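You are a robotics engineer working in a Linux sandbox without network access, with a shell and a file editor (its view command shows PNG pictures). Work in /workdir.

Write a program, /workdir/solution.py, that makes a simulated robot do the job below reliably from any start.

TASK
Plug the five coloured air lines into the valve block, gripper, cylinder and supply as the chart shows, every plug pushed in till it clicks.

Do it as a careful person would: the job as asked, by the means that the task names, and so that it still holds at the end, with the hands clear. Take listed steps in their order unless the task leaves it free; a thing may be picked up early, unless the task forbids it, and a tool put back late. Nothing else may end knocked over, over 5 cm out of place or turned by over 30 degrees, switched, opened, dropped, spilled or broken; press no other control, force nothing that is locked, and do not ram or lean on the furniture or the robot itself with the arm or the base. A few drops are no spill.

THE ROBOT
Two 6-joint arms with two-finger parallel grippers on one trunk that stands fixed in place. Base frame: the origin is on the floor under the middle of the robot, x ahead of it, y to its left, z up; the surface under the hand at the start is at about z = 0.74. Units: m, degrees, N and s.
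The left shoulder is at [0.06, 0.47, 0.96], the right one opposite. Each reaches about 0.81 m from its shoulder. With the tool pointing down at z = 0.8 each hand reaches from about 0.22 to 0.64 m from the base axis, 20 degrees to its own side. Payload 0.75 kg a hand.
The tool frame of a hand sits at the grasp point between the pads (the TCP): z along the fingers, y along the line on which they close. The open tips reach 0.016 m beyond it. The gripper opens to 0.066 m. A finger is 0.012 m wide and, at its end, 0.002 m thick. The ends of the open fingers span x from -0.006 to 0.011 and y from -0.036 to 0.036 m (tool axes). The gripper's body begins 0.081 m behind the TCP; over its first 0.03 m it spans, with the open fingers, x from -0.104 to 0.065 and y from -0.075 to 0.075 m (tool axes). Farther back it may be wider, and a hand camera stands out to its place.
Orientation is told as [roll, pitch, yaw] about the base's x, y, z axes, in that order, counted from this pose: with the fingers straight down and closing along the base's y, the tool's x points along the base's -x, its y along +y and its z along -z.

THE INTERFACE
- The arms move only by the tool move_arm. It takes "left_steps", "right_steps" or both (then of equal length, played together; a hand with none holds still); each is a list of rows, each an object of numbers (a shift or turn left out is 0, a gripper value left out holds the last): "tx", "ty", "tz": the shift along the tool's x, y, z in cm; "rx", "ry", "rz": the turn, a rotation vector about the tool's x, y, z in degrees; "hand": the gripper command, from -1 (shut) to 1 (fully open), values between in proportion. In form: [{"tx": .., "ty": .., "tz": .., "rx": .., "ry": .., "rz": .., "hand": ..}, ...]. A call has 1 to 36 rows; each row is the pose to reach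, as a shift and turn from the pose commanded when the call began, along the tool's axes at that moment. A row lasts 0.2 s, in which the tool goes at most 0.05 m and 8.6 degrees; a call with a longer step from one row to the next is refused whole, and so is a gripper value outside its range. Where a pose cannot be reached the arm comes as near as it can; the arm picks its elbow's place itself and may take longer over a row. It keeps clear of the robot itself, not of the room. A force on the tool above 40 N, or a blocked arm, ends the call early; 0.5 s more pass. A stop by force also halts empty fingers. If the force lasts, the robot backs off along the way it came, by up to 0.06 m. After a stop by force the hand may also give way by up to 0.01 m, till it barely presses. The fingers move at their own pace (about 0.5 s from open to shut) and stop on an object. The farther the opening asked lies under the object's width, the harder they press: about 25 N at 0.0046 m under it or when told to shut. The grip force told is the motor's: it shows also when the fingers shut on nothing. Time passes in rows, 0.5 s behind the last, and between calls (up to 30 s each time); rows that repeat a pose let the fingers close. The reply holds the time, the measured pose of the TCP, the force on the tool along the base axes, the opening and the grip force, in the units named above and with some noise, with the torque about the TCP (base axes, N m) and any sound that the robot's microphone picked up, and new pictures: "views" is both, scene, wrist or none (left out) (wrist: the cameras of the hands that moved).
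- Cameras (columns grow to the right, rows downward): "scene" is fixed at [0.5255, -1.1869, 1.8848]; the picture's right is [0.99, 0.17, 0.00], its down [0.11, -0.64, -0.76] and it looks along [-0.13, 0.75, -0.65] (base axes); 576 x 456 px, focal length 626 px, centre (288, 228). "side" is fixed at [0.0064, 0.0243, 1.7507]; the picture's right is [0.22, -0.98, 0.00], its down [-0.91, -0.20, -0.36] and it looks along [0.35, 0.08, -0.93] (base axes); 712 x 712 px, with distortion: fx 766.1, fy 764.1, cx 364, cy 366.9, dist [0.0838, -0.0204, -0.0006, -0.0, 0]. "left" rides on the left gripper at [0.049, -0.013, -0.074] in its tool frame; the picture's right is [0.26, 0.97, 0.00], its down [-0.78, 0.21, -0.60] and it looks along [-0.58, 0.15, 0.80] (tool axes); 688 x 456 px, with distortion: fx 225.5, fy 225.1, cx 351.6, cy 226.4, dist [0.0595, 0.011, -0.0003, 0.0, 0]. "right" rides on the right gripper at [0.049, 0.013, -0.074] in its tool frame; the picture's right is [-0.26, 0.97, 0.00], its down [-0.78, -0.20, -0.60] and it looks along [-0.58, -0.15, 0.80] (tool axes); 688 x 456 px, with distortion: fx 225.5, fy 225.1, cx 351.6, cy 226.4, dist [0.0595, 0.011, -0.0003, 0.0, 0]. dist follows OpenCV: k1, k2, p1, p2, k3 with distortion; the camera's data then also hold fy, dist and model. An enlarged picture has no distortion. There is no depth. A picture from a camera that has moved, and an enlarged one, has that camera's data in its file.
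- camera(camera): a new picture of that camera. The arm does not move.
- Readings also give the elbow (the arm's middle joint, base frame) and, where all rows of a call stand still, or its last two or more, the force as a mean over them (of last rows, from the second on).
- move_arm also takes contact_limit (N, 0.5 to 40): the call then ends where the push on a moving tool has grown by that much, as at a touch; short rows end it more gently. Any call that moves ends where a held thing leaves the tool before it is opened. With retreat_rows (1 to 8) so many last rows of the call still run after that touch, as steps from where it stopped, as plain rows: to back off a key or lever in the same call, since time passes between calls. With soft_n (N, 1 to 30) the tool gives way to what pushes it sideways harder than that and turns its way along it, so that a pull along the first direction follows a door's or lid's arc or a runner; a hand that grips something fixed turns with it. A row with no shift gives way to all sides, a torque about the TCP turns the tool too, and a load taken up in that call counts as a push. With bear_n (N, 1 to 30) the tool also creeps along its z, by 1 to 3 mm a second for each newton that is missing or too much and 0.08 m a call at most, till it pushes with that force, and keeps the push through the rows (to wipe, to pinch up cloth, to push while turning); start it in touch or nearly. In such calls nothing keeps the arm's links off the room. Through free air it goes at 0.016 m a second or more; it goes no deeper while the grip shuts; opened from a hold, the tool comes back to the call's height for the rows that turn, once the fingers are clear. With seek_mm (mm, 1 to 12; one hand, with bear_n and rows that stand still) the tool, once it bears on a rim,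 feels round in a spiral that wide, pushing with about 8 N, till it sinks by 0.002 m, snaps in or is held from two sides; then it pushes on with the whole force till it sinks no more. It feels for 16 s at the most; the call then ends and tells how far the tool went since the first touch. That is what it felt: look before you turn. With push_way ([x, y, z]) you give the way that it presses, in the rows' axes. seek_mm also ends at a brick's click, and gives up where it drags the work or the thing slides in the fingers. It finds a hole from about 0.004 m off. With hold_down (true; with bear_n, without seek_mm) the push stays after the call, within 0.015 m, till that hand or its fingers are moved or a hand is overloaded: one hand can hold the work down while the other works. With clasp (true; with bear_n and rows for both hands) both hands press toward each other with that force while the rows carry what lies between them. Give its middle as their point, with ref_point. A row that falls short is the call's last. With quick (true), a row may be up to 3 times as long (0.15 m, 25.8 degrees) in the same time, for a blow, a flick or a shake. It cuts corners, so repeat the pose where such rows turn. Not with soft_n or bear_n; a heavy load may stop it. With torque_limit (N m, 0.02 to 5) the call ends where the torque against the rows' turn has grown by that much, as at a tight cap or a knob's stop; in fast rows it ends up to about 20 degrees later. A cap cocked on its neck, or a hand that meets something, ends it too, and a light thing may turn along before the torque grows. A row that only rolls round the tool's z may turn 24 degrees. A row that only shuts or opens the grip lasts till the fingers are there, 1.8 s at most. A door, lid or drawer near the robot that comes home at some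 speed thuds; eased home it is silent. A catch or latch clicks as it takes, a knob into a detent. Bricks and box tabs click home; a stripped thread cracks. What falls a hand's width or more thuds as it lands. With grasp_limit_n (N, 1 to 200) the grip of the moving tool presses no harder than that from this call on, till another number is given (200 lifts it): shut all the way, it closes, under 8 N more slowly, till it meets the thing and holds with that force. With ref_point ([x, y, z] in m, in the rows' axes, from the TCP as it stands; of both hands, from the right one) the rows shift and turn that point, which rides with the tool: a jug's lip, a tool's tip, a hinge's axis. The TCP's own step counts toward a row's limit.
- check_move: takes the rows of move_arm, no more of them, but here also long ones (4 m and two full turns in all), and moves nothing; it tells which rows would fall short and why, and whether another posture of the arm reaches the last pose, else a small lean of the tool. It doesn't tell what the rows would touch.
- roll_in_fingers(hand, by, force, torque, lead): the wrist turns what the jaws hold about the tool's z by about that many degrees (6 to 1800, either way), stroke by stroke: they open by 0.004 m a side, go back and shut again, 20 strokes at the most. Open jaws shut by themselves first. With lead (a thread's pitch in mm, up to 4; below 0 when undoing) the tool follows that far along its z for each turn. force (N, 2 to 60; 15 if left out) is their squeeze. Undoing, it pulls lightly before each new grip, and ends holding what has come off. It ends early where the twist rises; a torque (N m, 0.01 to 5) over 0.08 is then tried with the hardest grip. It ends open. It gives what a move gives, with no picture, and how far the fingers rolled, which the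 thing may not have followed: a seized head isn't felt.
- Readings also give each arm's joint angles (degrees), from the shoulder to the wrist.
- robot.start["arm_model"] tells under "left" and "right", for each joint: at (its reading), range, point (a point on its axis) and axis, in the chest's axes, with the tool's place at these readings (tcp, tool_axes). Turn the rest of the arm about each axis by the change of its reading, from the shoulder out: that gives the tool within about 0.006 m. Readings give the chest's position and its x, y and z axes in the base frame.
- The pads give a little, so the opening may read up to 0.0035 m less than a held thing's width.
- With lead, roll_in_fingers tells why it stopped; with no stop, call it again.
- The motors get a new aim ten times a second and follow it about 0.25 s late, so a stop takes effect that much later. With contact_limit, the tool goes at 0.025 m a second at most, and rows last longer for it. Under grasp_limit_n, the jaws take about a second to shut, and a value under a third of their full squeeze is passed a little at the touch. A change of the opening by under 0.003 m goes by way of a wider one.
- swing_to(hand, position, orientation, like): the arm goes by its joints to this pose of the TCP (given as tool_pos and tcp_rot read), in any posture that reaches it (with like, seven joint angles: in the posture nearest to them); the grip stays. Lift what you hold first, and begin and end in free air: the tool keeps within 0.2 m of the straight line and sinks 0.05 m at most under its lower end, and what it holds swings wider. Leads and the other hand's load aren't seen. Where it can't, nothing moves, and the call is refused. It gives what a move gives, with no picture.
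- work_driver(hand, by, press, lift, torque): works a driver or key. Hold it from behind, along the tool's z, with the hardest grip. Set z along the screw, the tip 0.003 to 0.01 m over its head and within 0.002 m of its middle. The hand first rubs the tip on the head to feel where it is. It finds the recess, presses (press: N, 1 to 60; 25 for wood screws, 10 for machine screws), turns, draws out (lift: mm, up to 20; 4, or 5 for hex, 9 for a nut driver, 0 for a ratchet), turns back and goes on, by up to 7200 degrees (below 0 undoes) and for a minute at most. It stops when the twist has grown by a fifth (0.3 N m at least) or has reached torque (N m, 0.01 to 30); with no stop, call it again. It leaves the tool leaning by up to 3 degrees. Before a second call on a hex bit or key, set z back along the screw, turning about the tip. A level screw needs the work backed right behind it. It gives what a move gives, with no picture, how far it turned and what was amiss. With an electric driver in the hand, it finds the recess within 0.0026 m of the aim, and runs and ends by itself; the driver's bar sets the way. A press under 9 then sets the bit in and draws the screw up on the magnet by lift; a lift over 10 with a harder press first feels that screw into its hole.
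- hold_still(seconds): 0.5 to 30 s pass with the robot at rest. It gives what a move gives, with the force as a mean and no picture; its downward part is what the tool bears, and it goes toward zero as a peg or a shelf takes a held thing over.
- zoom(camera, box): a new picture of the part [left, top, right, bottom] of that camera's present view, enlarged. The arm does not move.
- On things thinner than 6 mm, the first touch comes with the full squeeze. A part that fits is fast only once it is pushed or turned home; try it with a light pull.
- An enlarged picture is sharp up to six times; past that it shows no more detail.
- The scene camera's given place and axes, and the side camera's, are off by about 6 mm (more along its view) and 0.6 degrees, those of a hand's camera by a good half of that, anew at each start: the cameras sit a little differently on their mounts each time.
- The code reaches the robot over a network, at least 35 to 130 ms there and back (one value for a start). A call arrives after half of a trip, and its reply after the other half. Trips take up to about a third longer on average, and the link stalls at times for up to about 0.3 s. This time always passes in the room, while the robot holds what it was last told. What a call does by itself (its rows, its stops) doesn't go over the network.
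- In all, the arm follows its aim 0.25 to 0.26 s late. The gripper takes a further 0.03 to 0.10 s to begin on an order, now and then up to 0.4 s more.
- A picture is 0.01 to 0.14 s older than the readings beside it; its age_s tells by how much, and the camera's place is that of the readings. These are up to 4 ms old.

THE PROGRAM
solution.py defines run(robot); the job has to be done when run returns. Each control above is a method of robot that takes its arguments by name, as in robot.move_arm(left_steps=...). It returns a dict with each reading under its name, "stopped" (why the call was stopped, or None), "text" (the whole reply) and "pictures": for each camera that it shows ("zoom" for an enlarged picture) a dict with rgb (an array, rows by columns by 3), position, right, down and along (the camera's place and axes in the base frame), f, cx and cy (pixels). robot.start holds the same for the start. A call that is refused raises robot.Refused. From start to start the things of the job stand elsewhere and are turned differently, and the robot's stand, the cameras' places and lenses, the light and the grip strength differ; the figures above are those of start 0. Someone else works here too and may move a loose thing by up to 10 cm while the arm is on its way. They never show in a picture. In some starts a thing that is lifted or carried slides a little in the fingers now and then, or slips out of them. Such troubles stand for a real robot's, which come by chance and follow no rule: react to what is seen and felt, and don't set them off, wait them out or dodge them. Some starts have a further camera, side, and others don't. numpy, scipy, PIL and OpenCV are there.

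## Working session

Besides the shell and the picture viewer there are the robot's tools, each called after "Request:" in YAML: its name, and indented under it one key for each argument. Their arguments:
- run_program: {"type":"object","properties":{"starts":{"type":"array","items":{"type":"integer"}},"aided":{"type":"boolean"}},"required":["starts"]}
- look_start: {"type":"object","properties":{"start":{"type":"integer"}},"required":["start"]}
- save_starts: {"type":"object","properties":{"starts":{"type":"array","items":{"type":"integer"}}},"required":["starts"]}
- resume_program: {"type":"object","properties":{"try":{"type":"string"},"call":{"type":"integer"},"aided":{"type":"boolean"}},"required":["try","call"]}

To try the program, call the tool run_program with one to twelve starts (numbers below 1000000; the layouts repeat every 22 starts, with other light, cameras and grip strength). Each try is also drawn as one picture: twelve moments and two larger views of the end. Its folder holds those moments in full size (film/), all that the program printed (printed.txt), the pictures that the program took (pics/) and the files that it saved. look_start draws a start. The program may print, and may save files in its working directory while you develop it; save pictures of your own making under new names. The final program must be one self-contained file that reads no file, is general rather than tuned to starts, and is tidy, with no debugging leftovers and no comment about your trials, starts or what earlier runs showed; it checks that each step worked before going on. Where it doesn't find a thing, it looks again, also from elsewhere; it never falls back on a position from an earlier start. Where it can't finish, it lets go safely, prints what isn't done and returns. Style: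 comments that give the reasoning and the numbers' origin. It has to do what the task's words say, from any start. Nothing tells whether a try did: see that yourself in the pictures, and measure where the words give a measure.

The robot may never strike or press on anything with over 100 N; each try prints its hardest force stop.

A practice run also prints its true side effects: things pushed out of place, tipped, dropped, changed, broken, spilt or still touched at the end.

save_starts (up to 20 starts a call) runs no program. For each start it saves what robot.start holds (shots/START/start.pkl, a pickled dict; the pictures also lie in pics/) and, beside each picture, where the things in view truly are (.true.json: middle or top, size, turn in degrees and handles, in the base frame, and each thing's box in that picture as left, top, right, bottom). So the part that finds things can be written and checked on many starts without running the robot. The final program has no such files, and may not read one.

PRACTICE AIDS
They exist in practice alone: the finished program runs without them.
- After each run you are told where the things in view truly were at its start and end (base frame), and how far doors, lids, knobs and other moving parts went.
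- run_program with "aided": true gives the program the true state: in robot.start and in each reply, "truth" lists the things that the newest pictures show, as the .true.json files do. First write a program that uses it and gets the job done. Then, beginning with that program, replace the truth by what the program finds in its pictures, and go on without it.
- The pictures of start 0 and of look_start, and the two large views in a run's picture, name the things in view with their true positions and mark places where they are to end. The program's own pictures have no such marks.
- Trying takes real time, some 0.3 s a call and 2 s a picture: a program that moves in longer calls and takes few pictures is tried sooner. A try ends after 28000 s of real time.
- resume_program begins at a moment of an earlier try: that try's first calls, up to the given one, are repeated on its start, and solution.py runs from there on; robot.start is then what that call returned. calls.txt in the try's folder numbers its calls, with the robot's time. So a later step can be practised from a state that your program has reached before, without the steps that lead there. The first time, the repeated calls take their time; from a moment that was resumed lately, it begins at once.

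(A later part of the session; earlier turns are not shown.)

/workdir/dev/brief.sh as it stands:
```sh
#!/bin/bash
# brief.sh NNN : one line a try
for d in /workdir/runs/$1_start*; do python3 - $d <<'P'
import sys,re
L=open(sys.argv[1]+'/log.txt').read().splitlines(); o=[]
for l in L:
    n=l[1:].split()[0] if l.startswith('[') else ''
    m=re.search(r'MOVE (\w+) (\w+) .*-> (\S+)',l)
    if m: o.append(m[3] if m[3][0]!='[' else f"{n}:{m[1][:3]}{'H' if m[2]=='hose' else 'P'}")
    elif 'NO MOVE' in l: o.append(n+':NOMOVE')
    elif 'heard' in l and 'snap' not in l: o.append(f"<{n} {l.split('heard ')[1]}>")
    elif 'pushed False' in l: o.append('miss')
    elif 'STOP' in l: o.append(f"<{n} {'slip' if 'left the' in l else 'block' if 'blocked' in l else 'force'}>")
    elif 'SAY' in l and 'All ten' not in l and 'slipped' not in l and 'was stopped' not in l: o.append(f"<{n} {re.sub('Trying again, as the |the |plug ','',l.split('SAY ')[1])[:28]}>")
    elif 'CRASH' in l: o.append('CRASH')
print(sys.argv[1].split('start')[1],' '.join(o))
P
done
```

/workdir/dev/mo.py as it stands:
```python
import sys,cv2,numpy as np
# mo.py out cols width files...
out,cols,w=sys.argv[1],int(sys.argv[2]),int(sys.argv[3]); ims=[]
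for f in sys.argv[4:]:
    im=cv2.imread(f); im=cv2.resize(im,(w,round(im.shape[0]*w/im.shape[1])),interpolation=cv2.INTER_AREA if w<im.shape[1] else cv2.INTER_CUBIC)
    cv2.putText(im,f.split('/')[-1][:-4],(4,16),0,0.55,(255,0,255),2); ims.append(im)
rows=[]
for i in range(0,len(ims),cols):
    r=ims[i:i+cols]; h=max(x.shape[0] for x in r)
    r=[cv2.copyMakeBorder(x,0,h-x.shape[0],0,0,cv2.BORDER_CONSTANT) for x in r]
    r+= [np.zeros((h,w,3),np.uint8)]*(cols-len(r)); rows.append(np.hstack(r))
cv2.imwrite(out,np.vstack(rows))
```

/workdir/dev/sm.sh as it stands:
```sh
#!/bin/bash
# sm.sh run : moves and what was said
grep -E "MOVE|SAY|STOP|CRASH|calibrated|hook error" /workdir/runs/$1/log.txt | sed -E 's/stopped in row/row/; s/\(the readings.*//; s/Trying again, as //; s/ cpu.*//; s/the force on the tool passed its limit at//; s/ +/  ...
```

```bash
cd /workdir/dev; ./brief.sh 032 | cut -c1-420; ./sm.sh 032_start118 26 | sed 's/ t\/l.*->/ ->/'; python3 mo.py ../v/a.png 2 800 $(ls ../runs/032_start118/dbg/*scene.jpg | sed -n '1p;6,16p')
```

```text
110 44:greP OPEN B 129:yelP AIR P 211:blaH CLOSE A PUSH 329:blaH D C PULL
112 AIR P B OPEN CLOSE A PUSH 266:blaH D PULL C
114 44:blaP OPEN B CLOSE 159:bluP A AIR P PUSH 299:blaH D PULL C
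115 44:yelP AIR P OPEN B CLOSE A PULL C 315:blaH PUSH 372:blaH D
116 P AIR 112:greP OPEN B <181 green sits in fingers so tha> B <206 green sits in fingers so tha> B CLOSE 285:bluP A PUSH 372:blaH <383 pop> 397:greH OPEN D PULL C <575 force>
117 52:blaP B OPEN AIR P CLOSE A PUSH 292:blaH D PULL 380:redH <388 force> <389 fingers did not close on red> 401:redH C
118 44:blaP <52 fingers did not close on bla> 62:blaP B OPEN CLOSE A 212:blaH <228 thud, thud> AIR P PULL C 364:blaH <374 force> <375 fingers did not close on bla> 387:NOMOVE 396:blaH <405 fingers did not close on bla> 417:NOMOVE 426:blaH <435 fingers did not close on bla> 447:blaH <457 fingers did not close on bla> 469:NOMOVE 478:blaH <486 fingers did not close on bla> 498:NOMOVE 507:blaH <516 fingers did not close 
119 44:yelP AIR P 131:blaH 157:blaH CLOSE A 247:greH OPEN B PUSH 363:blaH D PULL C
120 P AIR 104:blaP OPEN B CLOSE A PUSH 285:blaH D PULL 375:redH C
121 OPEN B <101 block> CLOSE A P 206:yelH AIR miss PUSH 300:blaH D PULL C
122 44:greH 69:greP AIR P OPEN B CLOSE A PUSH 311:blaH D PULL C
126 44:bluH 68:blaH 92:blaH <104 fingers did not close on bla> 116:blaH <126 fingers did not close on bla> 138:blaH <147 fingers did not close on bla> 159:blaH <168 fingers did not close on bla> 180:blaH <189 fingers did not close on bla> A CLOSE 262:yelH B OPEN AIR P PULL C 484:blaH PUSH 545:blaH <554 fingers did not close on bla> D <579 force> <579 pop> P 623:blaH D <726 force>
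[ 35 65] calibrated [556.1 298.6 9.6] rms 0.23 [8, 8]
[ 44 78] MOVE black plug left [-11.5 -86.7] 88 -> [-75. -5.]
[ 52 93] SAY the fingers did not close on the black plug alone.
[ 62 107] MOVE black plug left [-10.6 -88.5] 103 -> [-75. -5.]
[ 86 144] MOVE green plug right [ -47.1 -406.9] -80 -> B
[118 188] MOVE green plug left [-122.8 98.5] 76 -> OPEN
[148 228] MOVE blue plug left [-156.9 130.6] 85 -> CLOSE
[179 269] MOVE blue plug left [-212.2 -344.8] -95 -> A
[212 313] MOVE black hose right [ -61.2 -301.3] 99 -> [-180. -605.]
[236 349] MOVE yellow plug left [-233.8 -6.5] 100 -> AIR
[265 387] MOVE yellow plug right [-189.3 -385.2] -89 -> P
[297 428] MOVE red plug right [-216.7 -583.8] -90 -> PULL
[331 472] MOVE red plug right [-231.4 -172.2] 100 -> C
[364 516] MOVE black hose right [-299.9 -410.2] -90 -> [-165. -350.]
[374 534] STOP row 1 (right hand): 40 N 
[375 535] SAY the fingers did not close on the black hose alone.
[387 551] NO MOVE
[396 563] MOVE black hose right [-299.2 -541.6] -90 -> [-210. -515.]
[405 578] SAY the fingers did not close on the black hose alone.
[417 594] NO MOVE
[426 605] MOVE black hose right [-300.6 -275.3] 90 -> [-150. -335.]
[435 625] SAY the fingers did not close on the black hose alone.
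[447 640] MOVE black hose right [-298.9 -515. ] -90 -> [-180. -500.]
[457 657] SAY the fingers did not close on the black hose alone.
[469 674] NO MOVE
[478 685] MOVE black hose right [-299.7 -384.1] -90 -> [-165. -320.]
```

View /workdir/v/a.png

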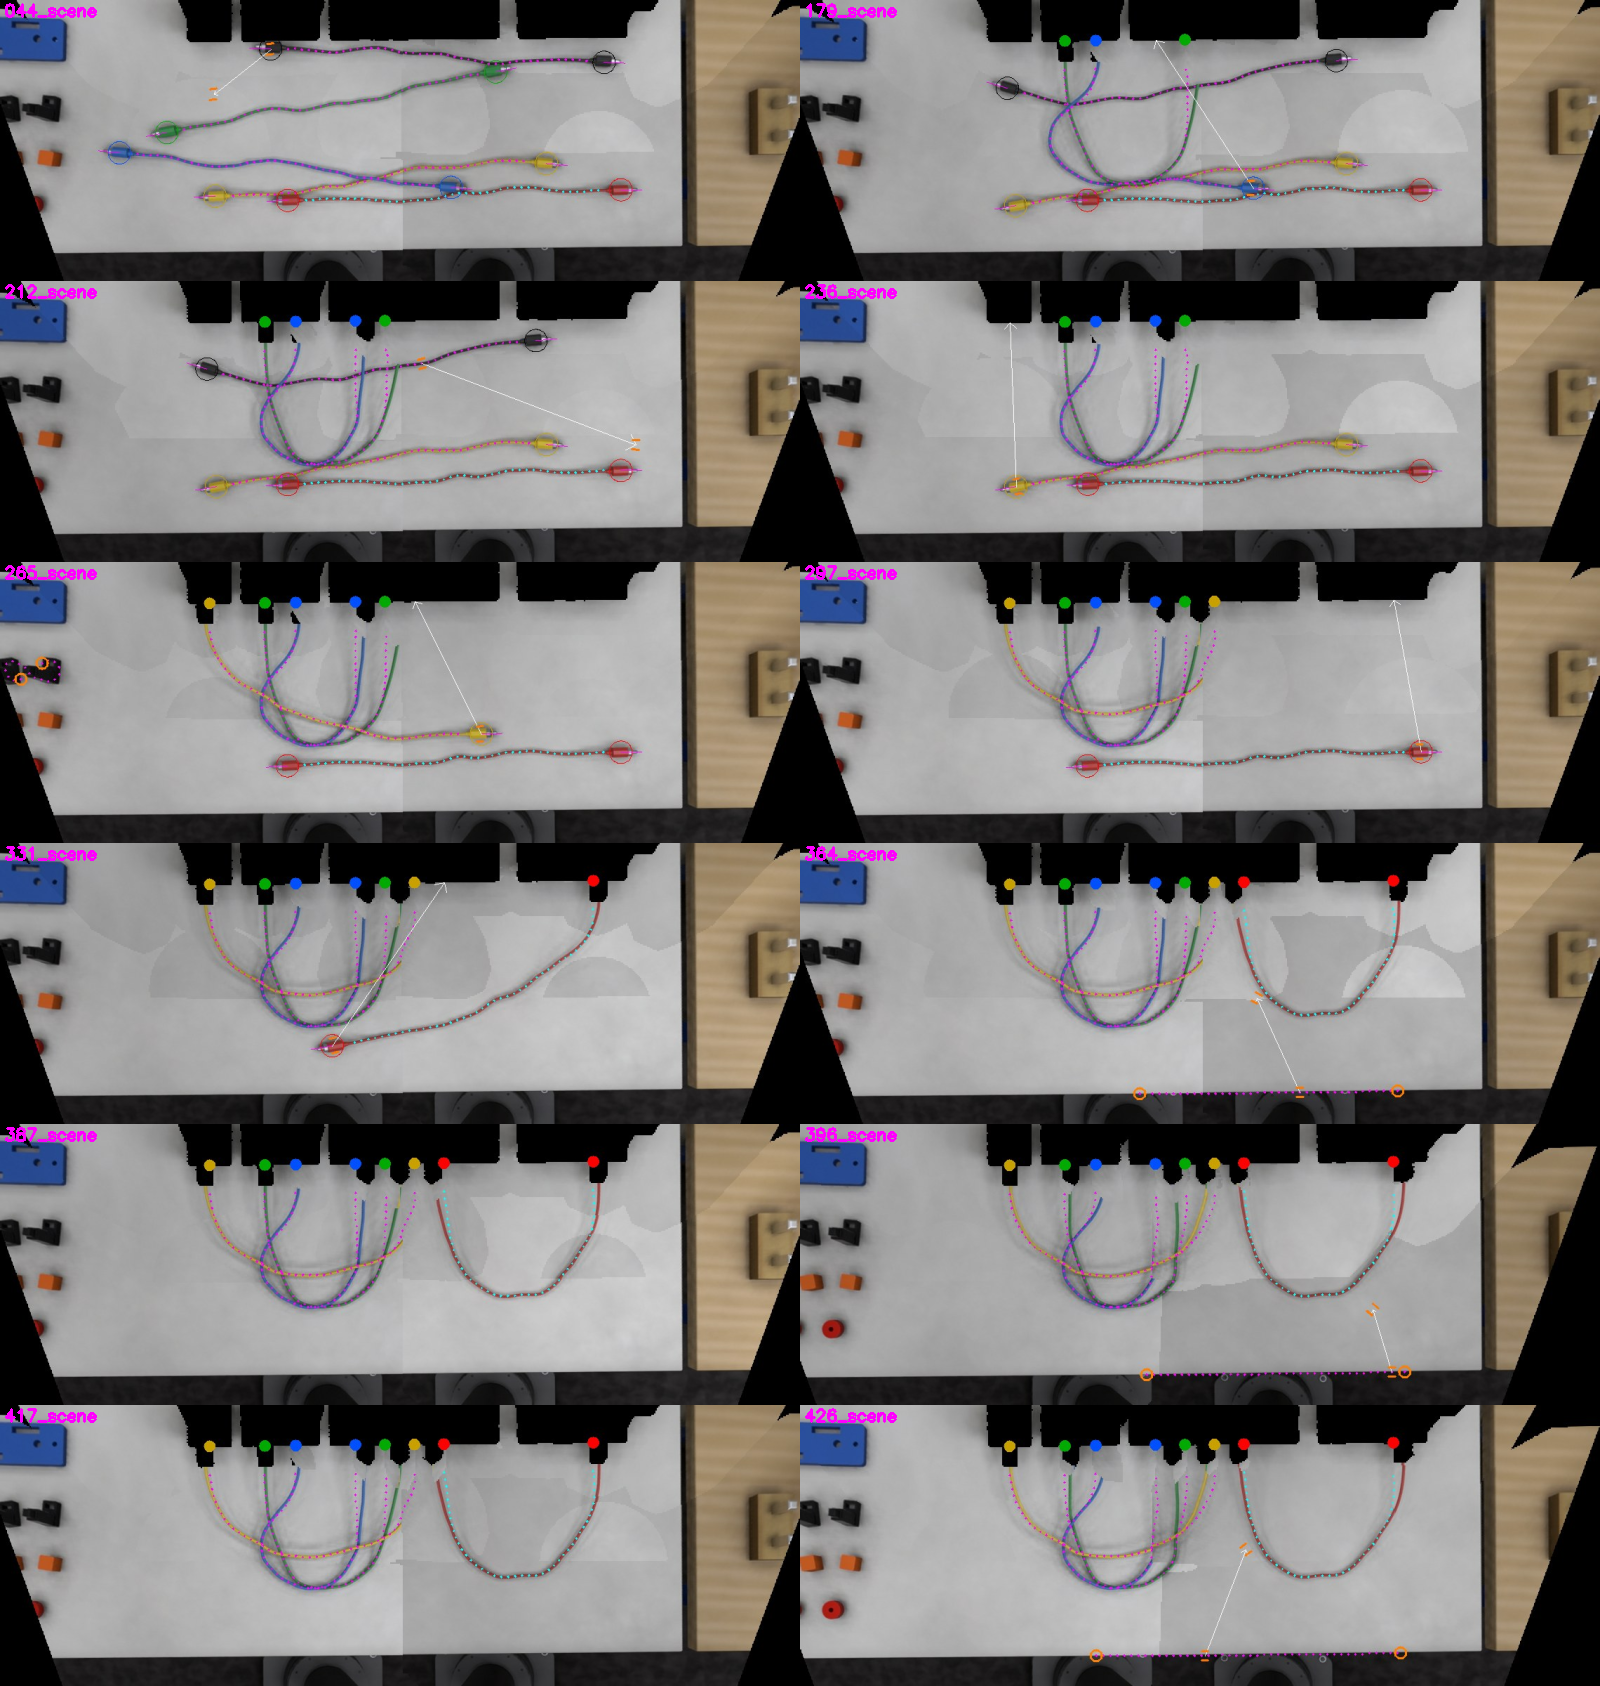

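```bash
cd /workdir/dev; ./sm.sh 032_start126 | sed -E 's/ w\/a.*->/ ->/; s/the fingers did not close on the/MISS/' | cut -c1-100; python3 mo.py ../v/a.png 2 800 $(ls ../runs/032_start126/dbg/*scene.jpg | sed -n '1,4p;8p;10,11p;17,22p')
```

```text
[ 35 66] calibrated [553.6 344.1 10.3] rms 0.24 [8, 8]
[ 44 80] MOVE blue hose left [-184.7 -176.9] -118 t/l [5. 0.] -> [-120. -155.]
[ 68 117] MOVE black hose right [ -62.9 -324.1] 96 t/l [ 20. -12.] -> [-195. -590.]
[ 92 152] MOVE black hose right [-300.9 -277.8] 90 t/l [5. 0.] -> [-270. -410.]
[104 173] SAY MISS black hose alone.
[116 188] MOVE black hose right [-301.1 -297.5] 90 t/l [5. 0.] -> [-270. -455.]
[126 207] SAY MISS black hose alone.
[138 222] MOVE black hose left [-300.1 -206.8] 90 t/l [ 5. 12.] -> [-195. 85.]
[147 237] SAY MISS black hose alone.
[159 254] MOVE black hose right [-301.2 -313.2] 90 t/l [5. 0.] -> [-270. -425.]
[168 268] SAY MISS black hose alone.
[180 284] MOVE black hose left [-301.4 -333.4] 90 t/l [ 5. 12.] -> [-195. 85.]
[189 299] SAY MISS black hose alone.
[201 316] MOVE blue plug left [-285.1 -178.5] 176 t/l [20. 0.] -> A
[230 363] MOVE blue plug left [-177.1 150.7] 141 t/l [20. 0.] -> CLOSE
[262 409] MOVE yellow hose left [-105.9 -212.2] 71 t/l [ 5. -12.] -> [-210. -260.]
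[291 451] MOVE green plug left [ -29.7 -374.4] -70 t/l [28. 20.] -> B
[324 496] MOVE green plug left [-54.1 90.6] 120 t/l [ 12. -10.] -> OPEN
[354 540] MOVE yellow plug left [-137.1 -175.9] 50 t/l [20. 0.] -> AIR
[385 581] MOVE yellow plug left [-219.2 -374.6] -100 t/l [28. 0.] -> P
[420 629] MOVE red plug right [-271.8 -606.6] -95 t/l [20. 0.] -> PULL
[451 670] MOVE red plug left [-236.7 -174.5] 100 t/l [28. 0.] -> C
[484 715] MOVE black hose right [-139. -653.7] -69 t/l [5. 0.] -> [-210. -545.]
[508 749] MOVE black plug right [-177.1 -649.5] -75 t/l [20. 0.] -> PUSH
[545 796] MOVE black hose left [-124.7 -288. ] -108 t/l [5. 0.] -> [-210. -380.]
[554 811] SAY MISS black hose alone.
[566 827] MOVE black plug left [-120.3 -200.3] 58 t/l [36. 10.] -> D
[579 848] STOP row 3 (left hand): 40 N 
[594 873] MOVE yellow plug left [-114. -300.5] 10 t/l [28. 10.] -> P
[623 911] MOVE black hose right [-144.1 -321.3] 68 t/l [ 20. -12.] -> [-270. -440.]
[648 944] MOVE black plug right [-184.9 -348.9] 35 t/l [20. 0.] -> D
[726 1032] STOP row 1 (left hand): 40 N 
[739 1050] SAY All ten plugs have clicked in and are seen to be home.
```

View /workdir/v/a.png

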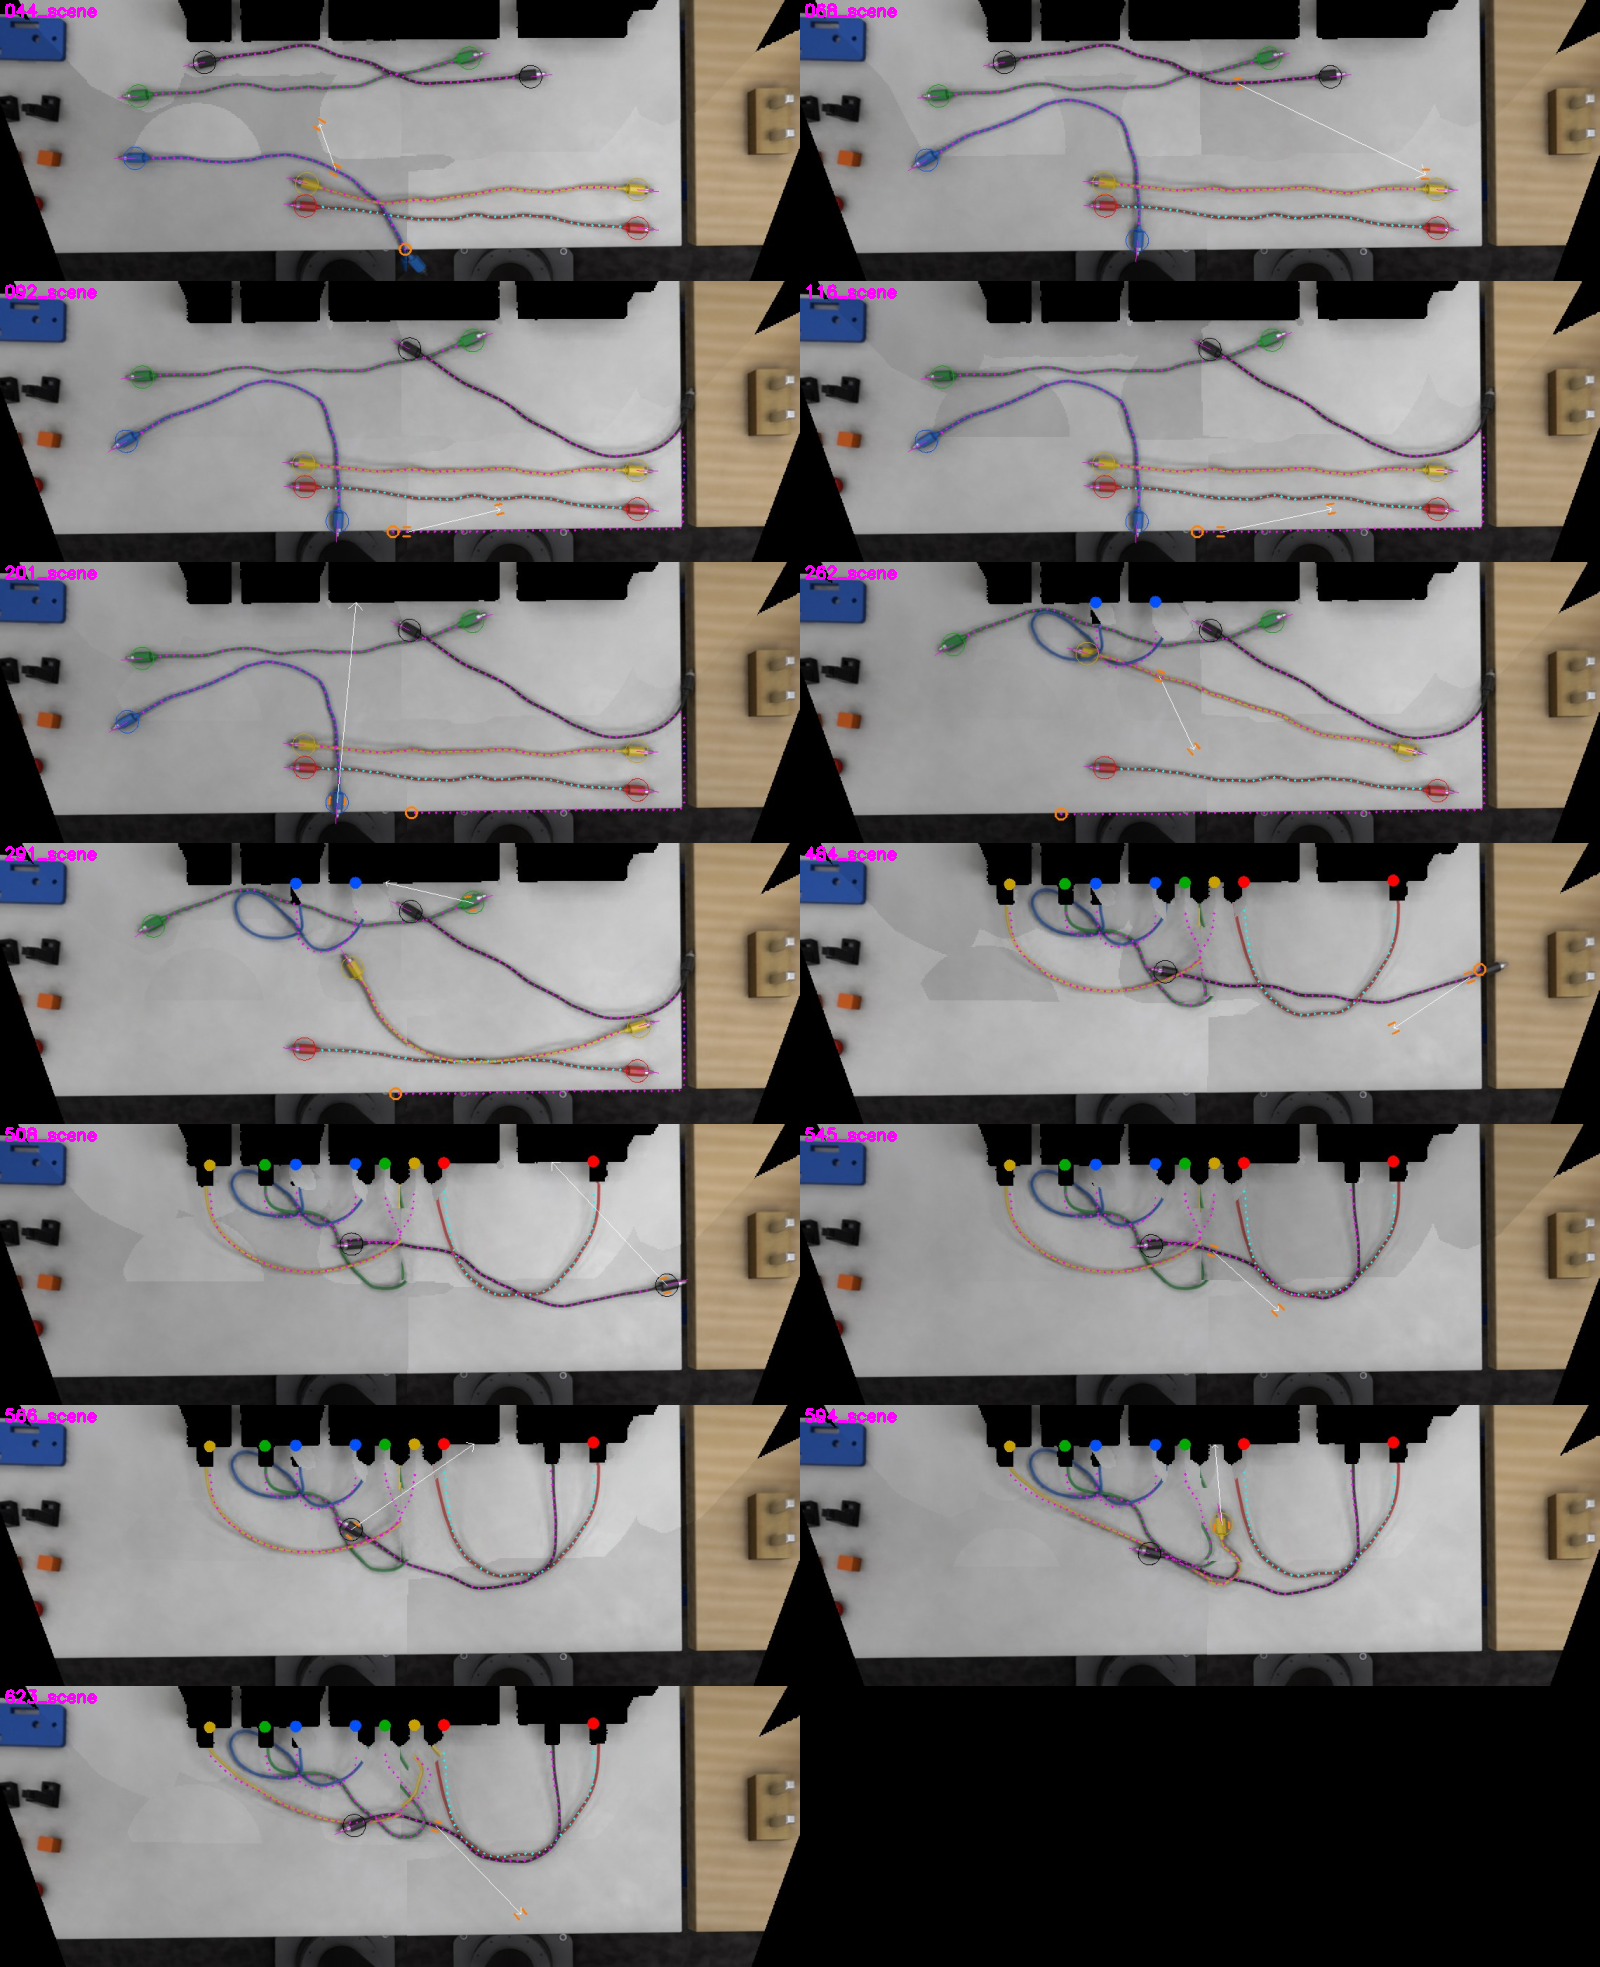

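```bash
cd /workdir; wc -l src/*.py; cat src/00_head.py src/05_job.py src/10_arm.py src/20_view.py
```

```text
   14 src/00_head.py
   14 src/05_job.py
   83 src/10_arm.py
  114 src/20_view.py
  247 src/25_hand.py
   87 src/30_ports.py
   57 src/35_calibrate.py
   73 src/40_plugs.py
   64 src/45_room.py
  191 src/50_scene.py
   86 src/55_survey.py
  342 src/60_plan.py
  217 src/70_work.py
   78 src/80_run.py
 1667 total
import collections
import copy
import functools
import itertools
import math

import cv2
import numpy as np
from scipy import ndimage, sparse
from scipy.optimize import least_squares
from scipy.sparse.csgraph import dijkstra
from scipy.spatial import cKDTree
from scipy.spatial.transform import Rotation


# The ports in the order in which they stand, and in which the chart draws them, from left to
# right, each with its distance (m) along the row from the first; measured on the units.
PORTS = {"AIR": 0.0, "OPEN": 0.0786, "CLOSE": 0.1226, "A": 0.2076, "B": 0.2496, "P": 0.2916,
         "C": 0.3336, "D": 0.3756, "PUSH": 0.4866, "PULL": 0.5466}
ALONG = np.array(list(PORTS.values()))
# The chart's five lines.
LINES = {"yellow": ("AIR", "P"), "green": ("OPEN", "B"), "blue": ("CLOSE", "A"),
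         "red": ("C", "PULL"), "black": ("D", "PUSH")}
RIGHT_LINES = ("red", "black")    # their ports make up the right half of the row
TABLE = 0.740
PORT_Z = TABLE + 0.040
LYING_Z = TABLE + 0.007     # a plug is 14 mm across its flats
SEATED = -0.0135            # a seated plug's middle, from the mouth: its nipple is 9 mm deep
def rx(a):
    c, s = math.cos(a), math.sin(a)
    return np.array([[1, 0, 0], [0, c, -s], [0, s, c]])


def ry(a):
    c, s = math.cos(a), math.sin(a)
    return np.array([[c, 0, s], [0, 1, 0], [-s, 0, c]])


def rz(a):
    c, s = math.cos(a), math.sin(a)
    return np.array([[c, -s, 0], [s, c, 0], [0, 0, 1]])


def turn(vector):
    return cv2.Rodrigues(np.asarray(vector, float))[0]


def turn_vector(R):
    return Rotation.from_matrix(R).as_rotvec()


def unit(v):
    v = np.asarray(v, float)
    return v / np.linalg.norm(v, axis=-1, keepdims=True)


def wrap(a):
    return (a + math.pi) % (2 * math.pi) - math.pi


DOWN = np.diag([-1.0, 1.0, -1.0])   # the tool's axes with the fingers straight down


def attitude(yaw, tilt=0.0, lean=0.0):
    """Tool axes for a plug that points along yaw: the fingers slant toward its tip by tilt,
    and the hand leans about the plug's axis, to the plug's right, by lean (radians)."""
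    return rz(yaw) @ rx(lean) @ ry(-tilt) @ DOWN


class Chain:
    """Kinematics of one arm: waist, shoulder, elbow and a wrist whose three axes meet."""

    def __init__(self, model, chest):
        used = [0, 1, 3, 4, 5, 6]    # the third of the seven joints is fixed
        point = np.array(model["point"])[used]
        at = np.radians(model["at"])[used]
        mirror = np.sign(model["axis"][0][2])
        self.sign = np.array([mirror, 1, 1, mirror, 1, mirror])
        self.range = np.radians(model["range"])[used]
        self.shoulder = point[1] + chest
        upper = point[2] - point[1]
        self.upper = np.linalg.norm(upper)
        self.fore = np.linalg.norm(point[4] - point[2])
        self.hand = np.linalg.norm(np.array(model["tcp"]) - point[4])
        out = rz(mirror * at[0]).T @ upper
        self.bend = math.atan2(out[0], out[2]) - at[1]   # the upper arm's slant at reading 0

    def forward(self, q):
        a = q * self.sign
        waist = rz(a[0])
        fore = waist @ ry(a[1] + a[2])
        R = fore @ rz(a[3]) @ ry(a[4]) @ rz(a[5])
        elbow = self.shoulder + self.upper * (waist @ ry(a[1] + self.bend))[:, 2]
        return elbow + self.fore * fore[:, 2] + self.hand * R[:, 2], R

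    def stretch(self, p, R):
        """How far the wrist is from the shoulder, as a share of the straight arm."""
        return np.linalg.norm(p - self.hand * R[:, 2] - self.shoulder) / (self.upper + self.fore)

    def inverse(self, p, R):
        """Elbow-up joints for a pose; out of reach, those of the straight arm."""
        w = p - self.hand * R[:, 2] - self.shoulder
        waist = math.atan2(w[1], w[0])
        d = min(np.linalg.norm(w), self.upper + self.fore - 1e-6)
        inner = math.acos(np.clip((self.upper ** 2 + d * d - self.fore ** 2) / (2 * self.upper * d), -1, 1))
        outer = math.acos(np.clip((self.fore ** 2 + d * d - self.upper ** 2) / (2 * self.fore * d), -1, 1))
        line = math.atan2(math.hypot(w[0], w[1]), w[2])
        shoulder, fore = line - inner - self.bend, line + outer
        M = (rz(waist) @ ry(fore)).T @ R
        return self.sign * [waist, shoulder, fore - shoulder, math.atan2(M[1, 2], M[0, 2]),
                            math.acos(np.clip(M[2, 2], -1, 1)), math.atan2(M[2, 1], -M[2, 0])]

class View:
    """An enlarged picture (a plain pinhole), white-balanced, with the camera's place and axes."""

    def __init__(self, picture, place=None, axes=None):
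        rgb = picture["rgb"].astype(np.float32)
        top, low = rgb.max(2), rgb.min(2)
        grey = (top > 70) & (top < 250) & (low > 0.72 * top)    # table, steel and paper
        if grey.sum() > 500:
            cast = np.median(rgb[grey] / rgb[grey].mean(1, keepdims=True), 0)
            rgb = np.where(top[..., None] < 250, rgb / cast, np.minimum(rgb / np.minimum(cast, 1), 255))
        self.rgb = rgb.astype(np.float32)
        self.f, self.centre = picture["f"], np.array([picture["cx"], picture["cy"]])
        self.place, self.axes = (place, axes) if place is not None else camera_pose(picture)

    def project(self, points):
        local = (points - self.place) @ self.axes
        return self.centre + self.f * local[..., :2] / np.maximum(local[..., 2:], 1e-3)

    def rays(self, pixels):
        flat = (np.asarray(pixels, float) - self.centre) / self.f
        return unit(np.concatenate([flat, np.ones_like(flat[..., :1])], -1) @ self.axes.T)

    def on_level(self, pixels, z):
        rays = self.rays(pixels)
        return self.place + rays * (z - self.place[2]) / np.minimum(rays[..., 2:], -1e-3)

    def holds(self, pixels, margin=0):
        size = np.array(self.rgb.shape[1::-1]) - 1
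        return ((pixels >= margin) & (pixels <= size - margin)).all(-1)


def camera_pose(picture):
    u, _, vt = np.linalg.svd(np.column_stack([picture[k] for k in ("right", "down", "along")]))
    return np.array(picture["position"], float), u @ vt


def sample(image, pixels):
    """The picture's values at pixels of any shape; 0 outside it."""
    flat = np.asarray(pixels, np.float32).reshape(-1, 2)
    count = len(flat)
    flat = np.pad(flat, ((0, -count % 1024), (0, 0))).reshape(-1, 1024, 2)
    values = cv2.remap(image, flat, None, cv2.INTER_LINEAR).reshape(-1, *image.shape[2:])
    return values[:count].reshape(*np.shape(pixels)[:-1], *image.shape[2:])


def ramp(x, zero, one):
    return np.clip((x - zero) / (one - zero), 0, 1)


def hue_near(rgb, hue, width):
    """1 where the hue is within width of the given one, fading out over half as much again."""
    off = np.abs((cv2.cvtColor(rgb, cv2.COLOR_RGB2HSV)[..., 0] - hue + 180) % 360 - 180)
    return ramp(off, 1.5 * width, width)


def saturation(rgb):
    top = rgb.max(-1)
    return (top - rgb.min(-1)) / (top + 20)    # the 20 keeps the grain of dark parts colourless


def brass(rgb):
    return (hue_near(rgb, 42, 12) * ramp(saturation(rgb), 0.1, 0.7)).astype(np.float32)


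def fit_outline(sights, parts, start, doubt, reaches):
    """Fit convex solids to their outlines in pictures.

    sights: (view, image that is 1 on the solids, image that is 0 where they may be hidden);
    parts(x): each solid's corners; start and doubt: x as expected, and how far off it may be;
    reaches: how far from the outline an edge is sought, round by round (m).
    Gives x and the share of the visible outline that lies on an edge."""
    x, share = np.array(start, float), 0.0
    for reach in reaches:
        solids = parts(x)
        nudged = [parts(x + 0.01 * step) for step in np.diag(doubt)]
        slopes, misses, weights, shown = [], [], [], []
        for view, image, seen in sights:
            for k, corners in enumerate(solids):
                pixels = view.project(corners)
                moves = np.stack([view.project(other[k]) - pixels for other in nudged], -1) / 0.01
                pixel = ((corners.mean(0) - view.place) @ view.axes[:, 2]) / view.f    # its size, m
                a = cv2.convexHull(pixels.astype(np.float32), returnPoints=False)[:, 0]
                b = np.roll(a, -1)
                ends = np.concatenate([[0], np.cumsum(np.linalg.norm(pixels[b] - pixels[a], axis=1))])
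                walk = np.linspace(0, ends[-1], int(np.clip(ends[-1] * pixel / 0.0008, 8, 400)), endpoint=False)
                side = np.searchsorted(ends, walk, "right") - 1
                a, b, t = a[side], b[side], ((walk - ends[side]) / np.diff(ends)[side])[:, None]
                points = (1 - t) * pixels[a] + t * pixels[b]
                outward = unit(pixels[b] - pixels[a]) @ [[0, -1], [1, 0]]
                span = np.arange(-int(reach / pixel) - 4, int(reach / pixel) + 5)
                probes = points[:, None] + outward[:, None] * span[:, None]
                clear = view.holds(probes, 1) * (1 if seen is None else sample(seen, probes))
                clear = ndimage.minimum_filter1d(clear, 5) > 0.5
                fall = -5 * ndimage.gaussian_filter1d(sample(image, probes), 1.5, order=1) * clear
                peak = np.clip((fall * np.exp(-0.7 * (span * pixel / reach) ** 2)).argmax(1), 1, len(span) - 2)
                before, top, after = (fall[np.arange(len(peak)), peak + i] for i in (-1, 0, 1))
                between = np.clip(0.5 * (after - before) / np.maximum(2 * top - before - after, 1e-6), -1, 1)
                slopes.append(np.einsum("ni,nij->nj", outward, (1 - t[..., None]) * moves[a] + t[..., None] * moves[b]) * pixel)
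                misses.append((span[peak] + between) * pixel)
                weights.append(ramp(top, 0.15, 0.5))
                shown.append(clear[:, len(span) // 2] * (k == 0))
        slopes, misses, weights, shown = map(np.concatenate, (slopes, misses, weights, shown))
        # Stray edges lose their say as the fit moves off them. Points along an edge err together,
        # so each counts only to 1 mm, though an edge is sharp to a fifth of that.
        step = np.zeros(len(x))
        for scale in (1.0, 0.6, 0.4, 0.25, 0.25):
            left = misses - slopes @ step
            trust = weights / (1 + (left / max(scale * reach, 0.0002)) ** 2) ** 2 / 0.001 ** 2
            step = np.linalg.solve((slopes.T * trust) @ slopes + np.eye(len(x)),
                                   (slopes.T * trust) @ misses - (x - start) / doubt)
        x += step * doubt
        share = (shown * weights * ramp(np.abs(misses - slopes @ step), 0.001, 0.0004)).sum() / max(shown.sum(), 20)
    return x, share
```

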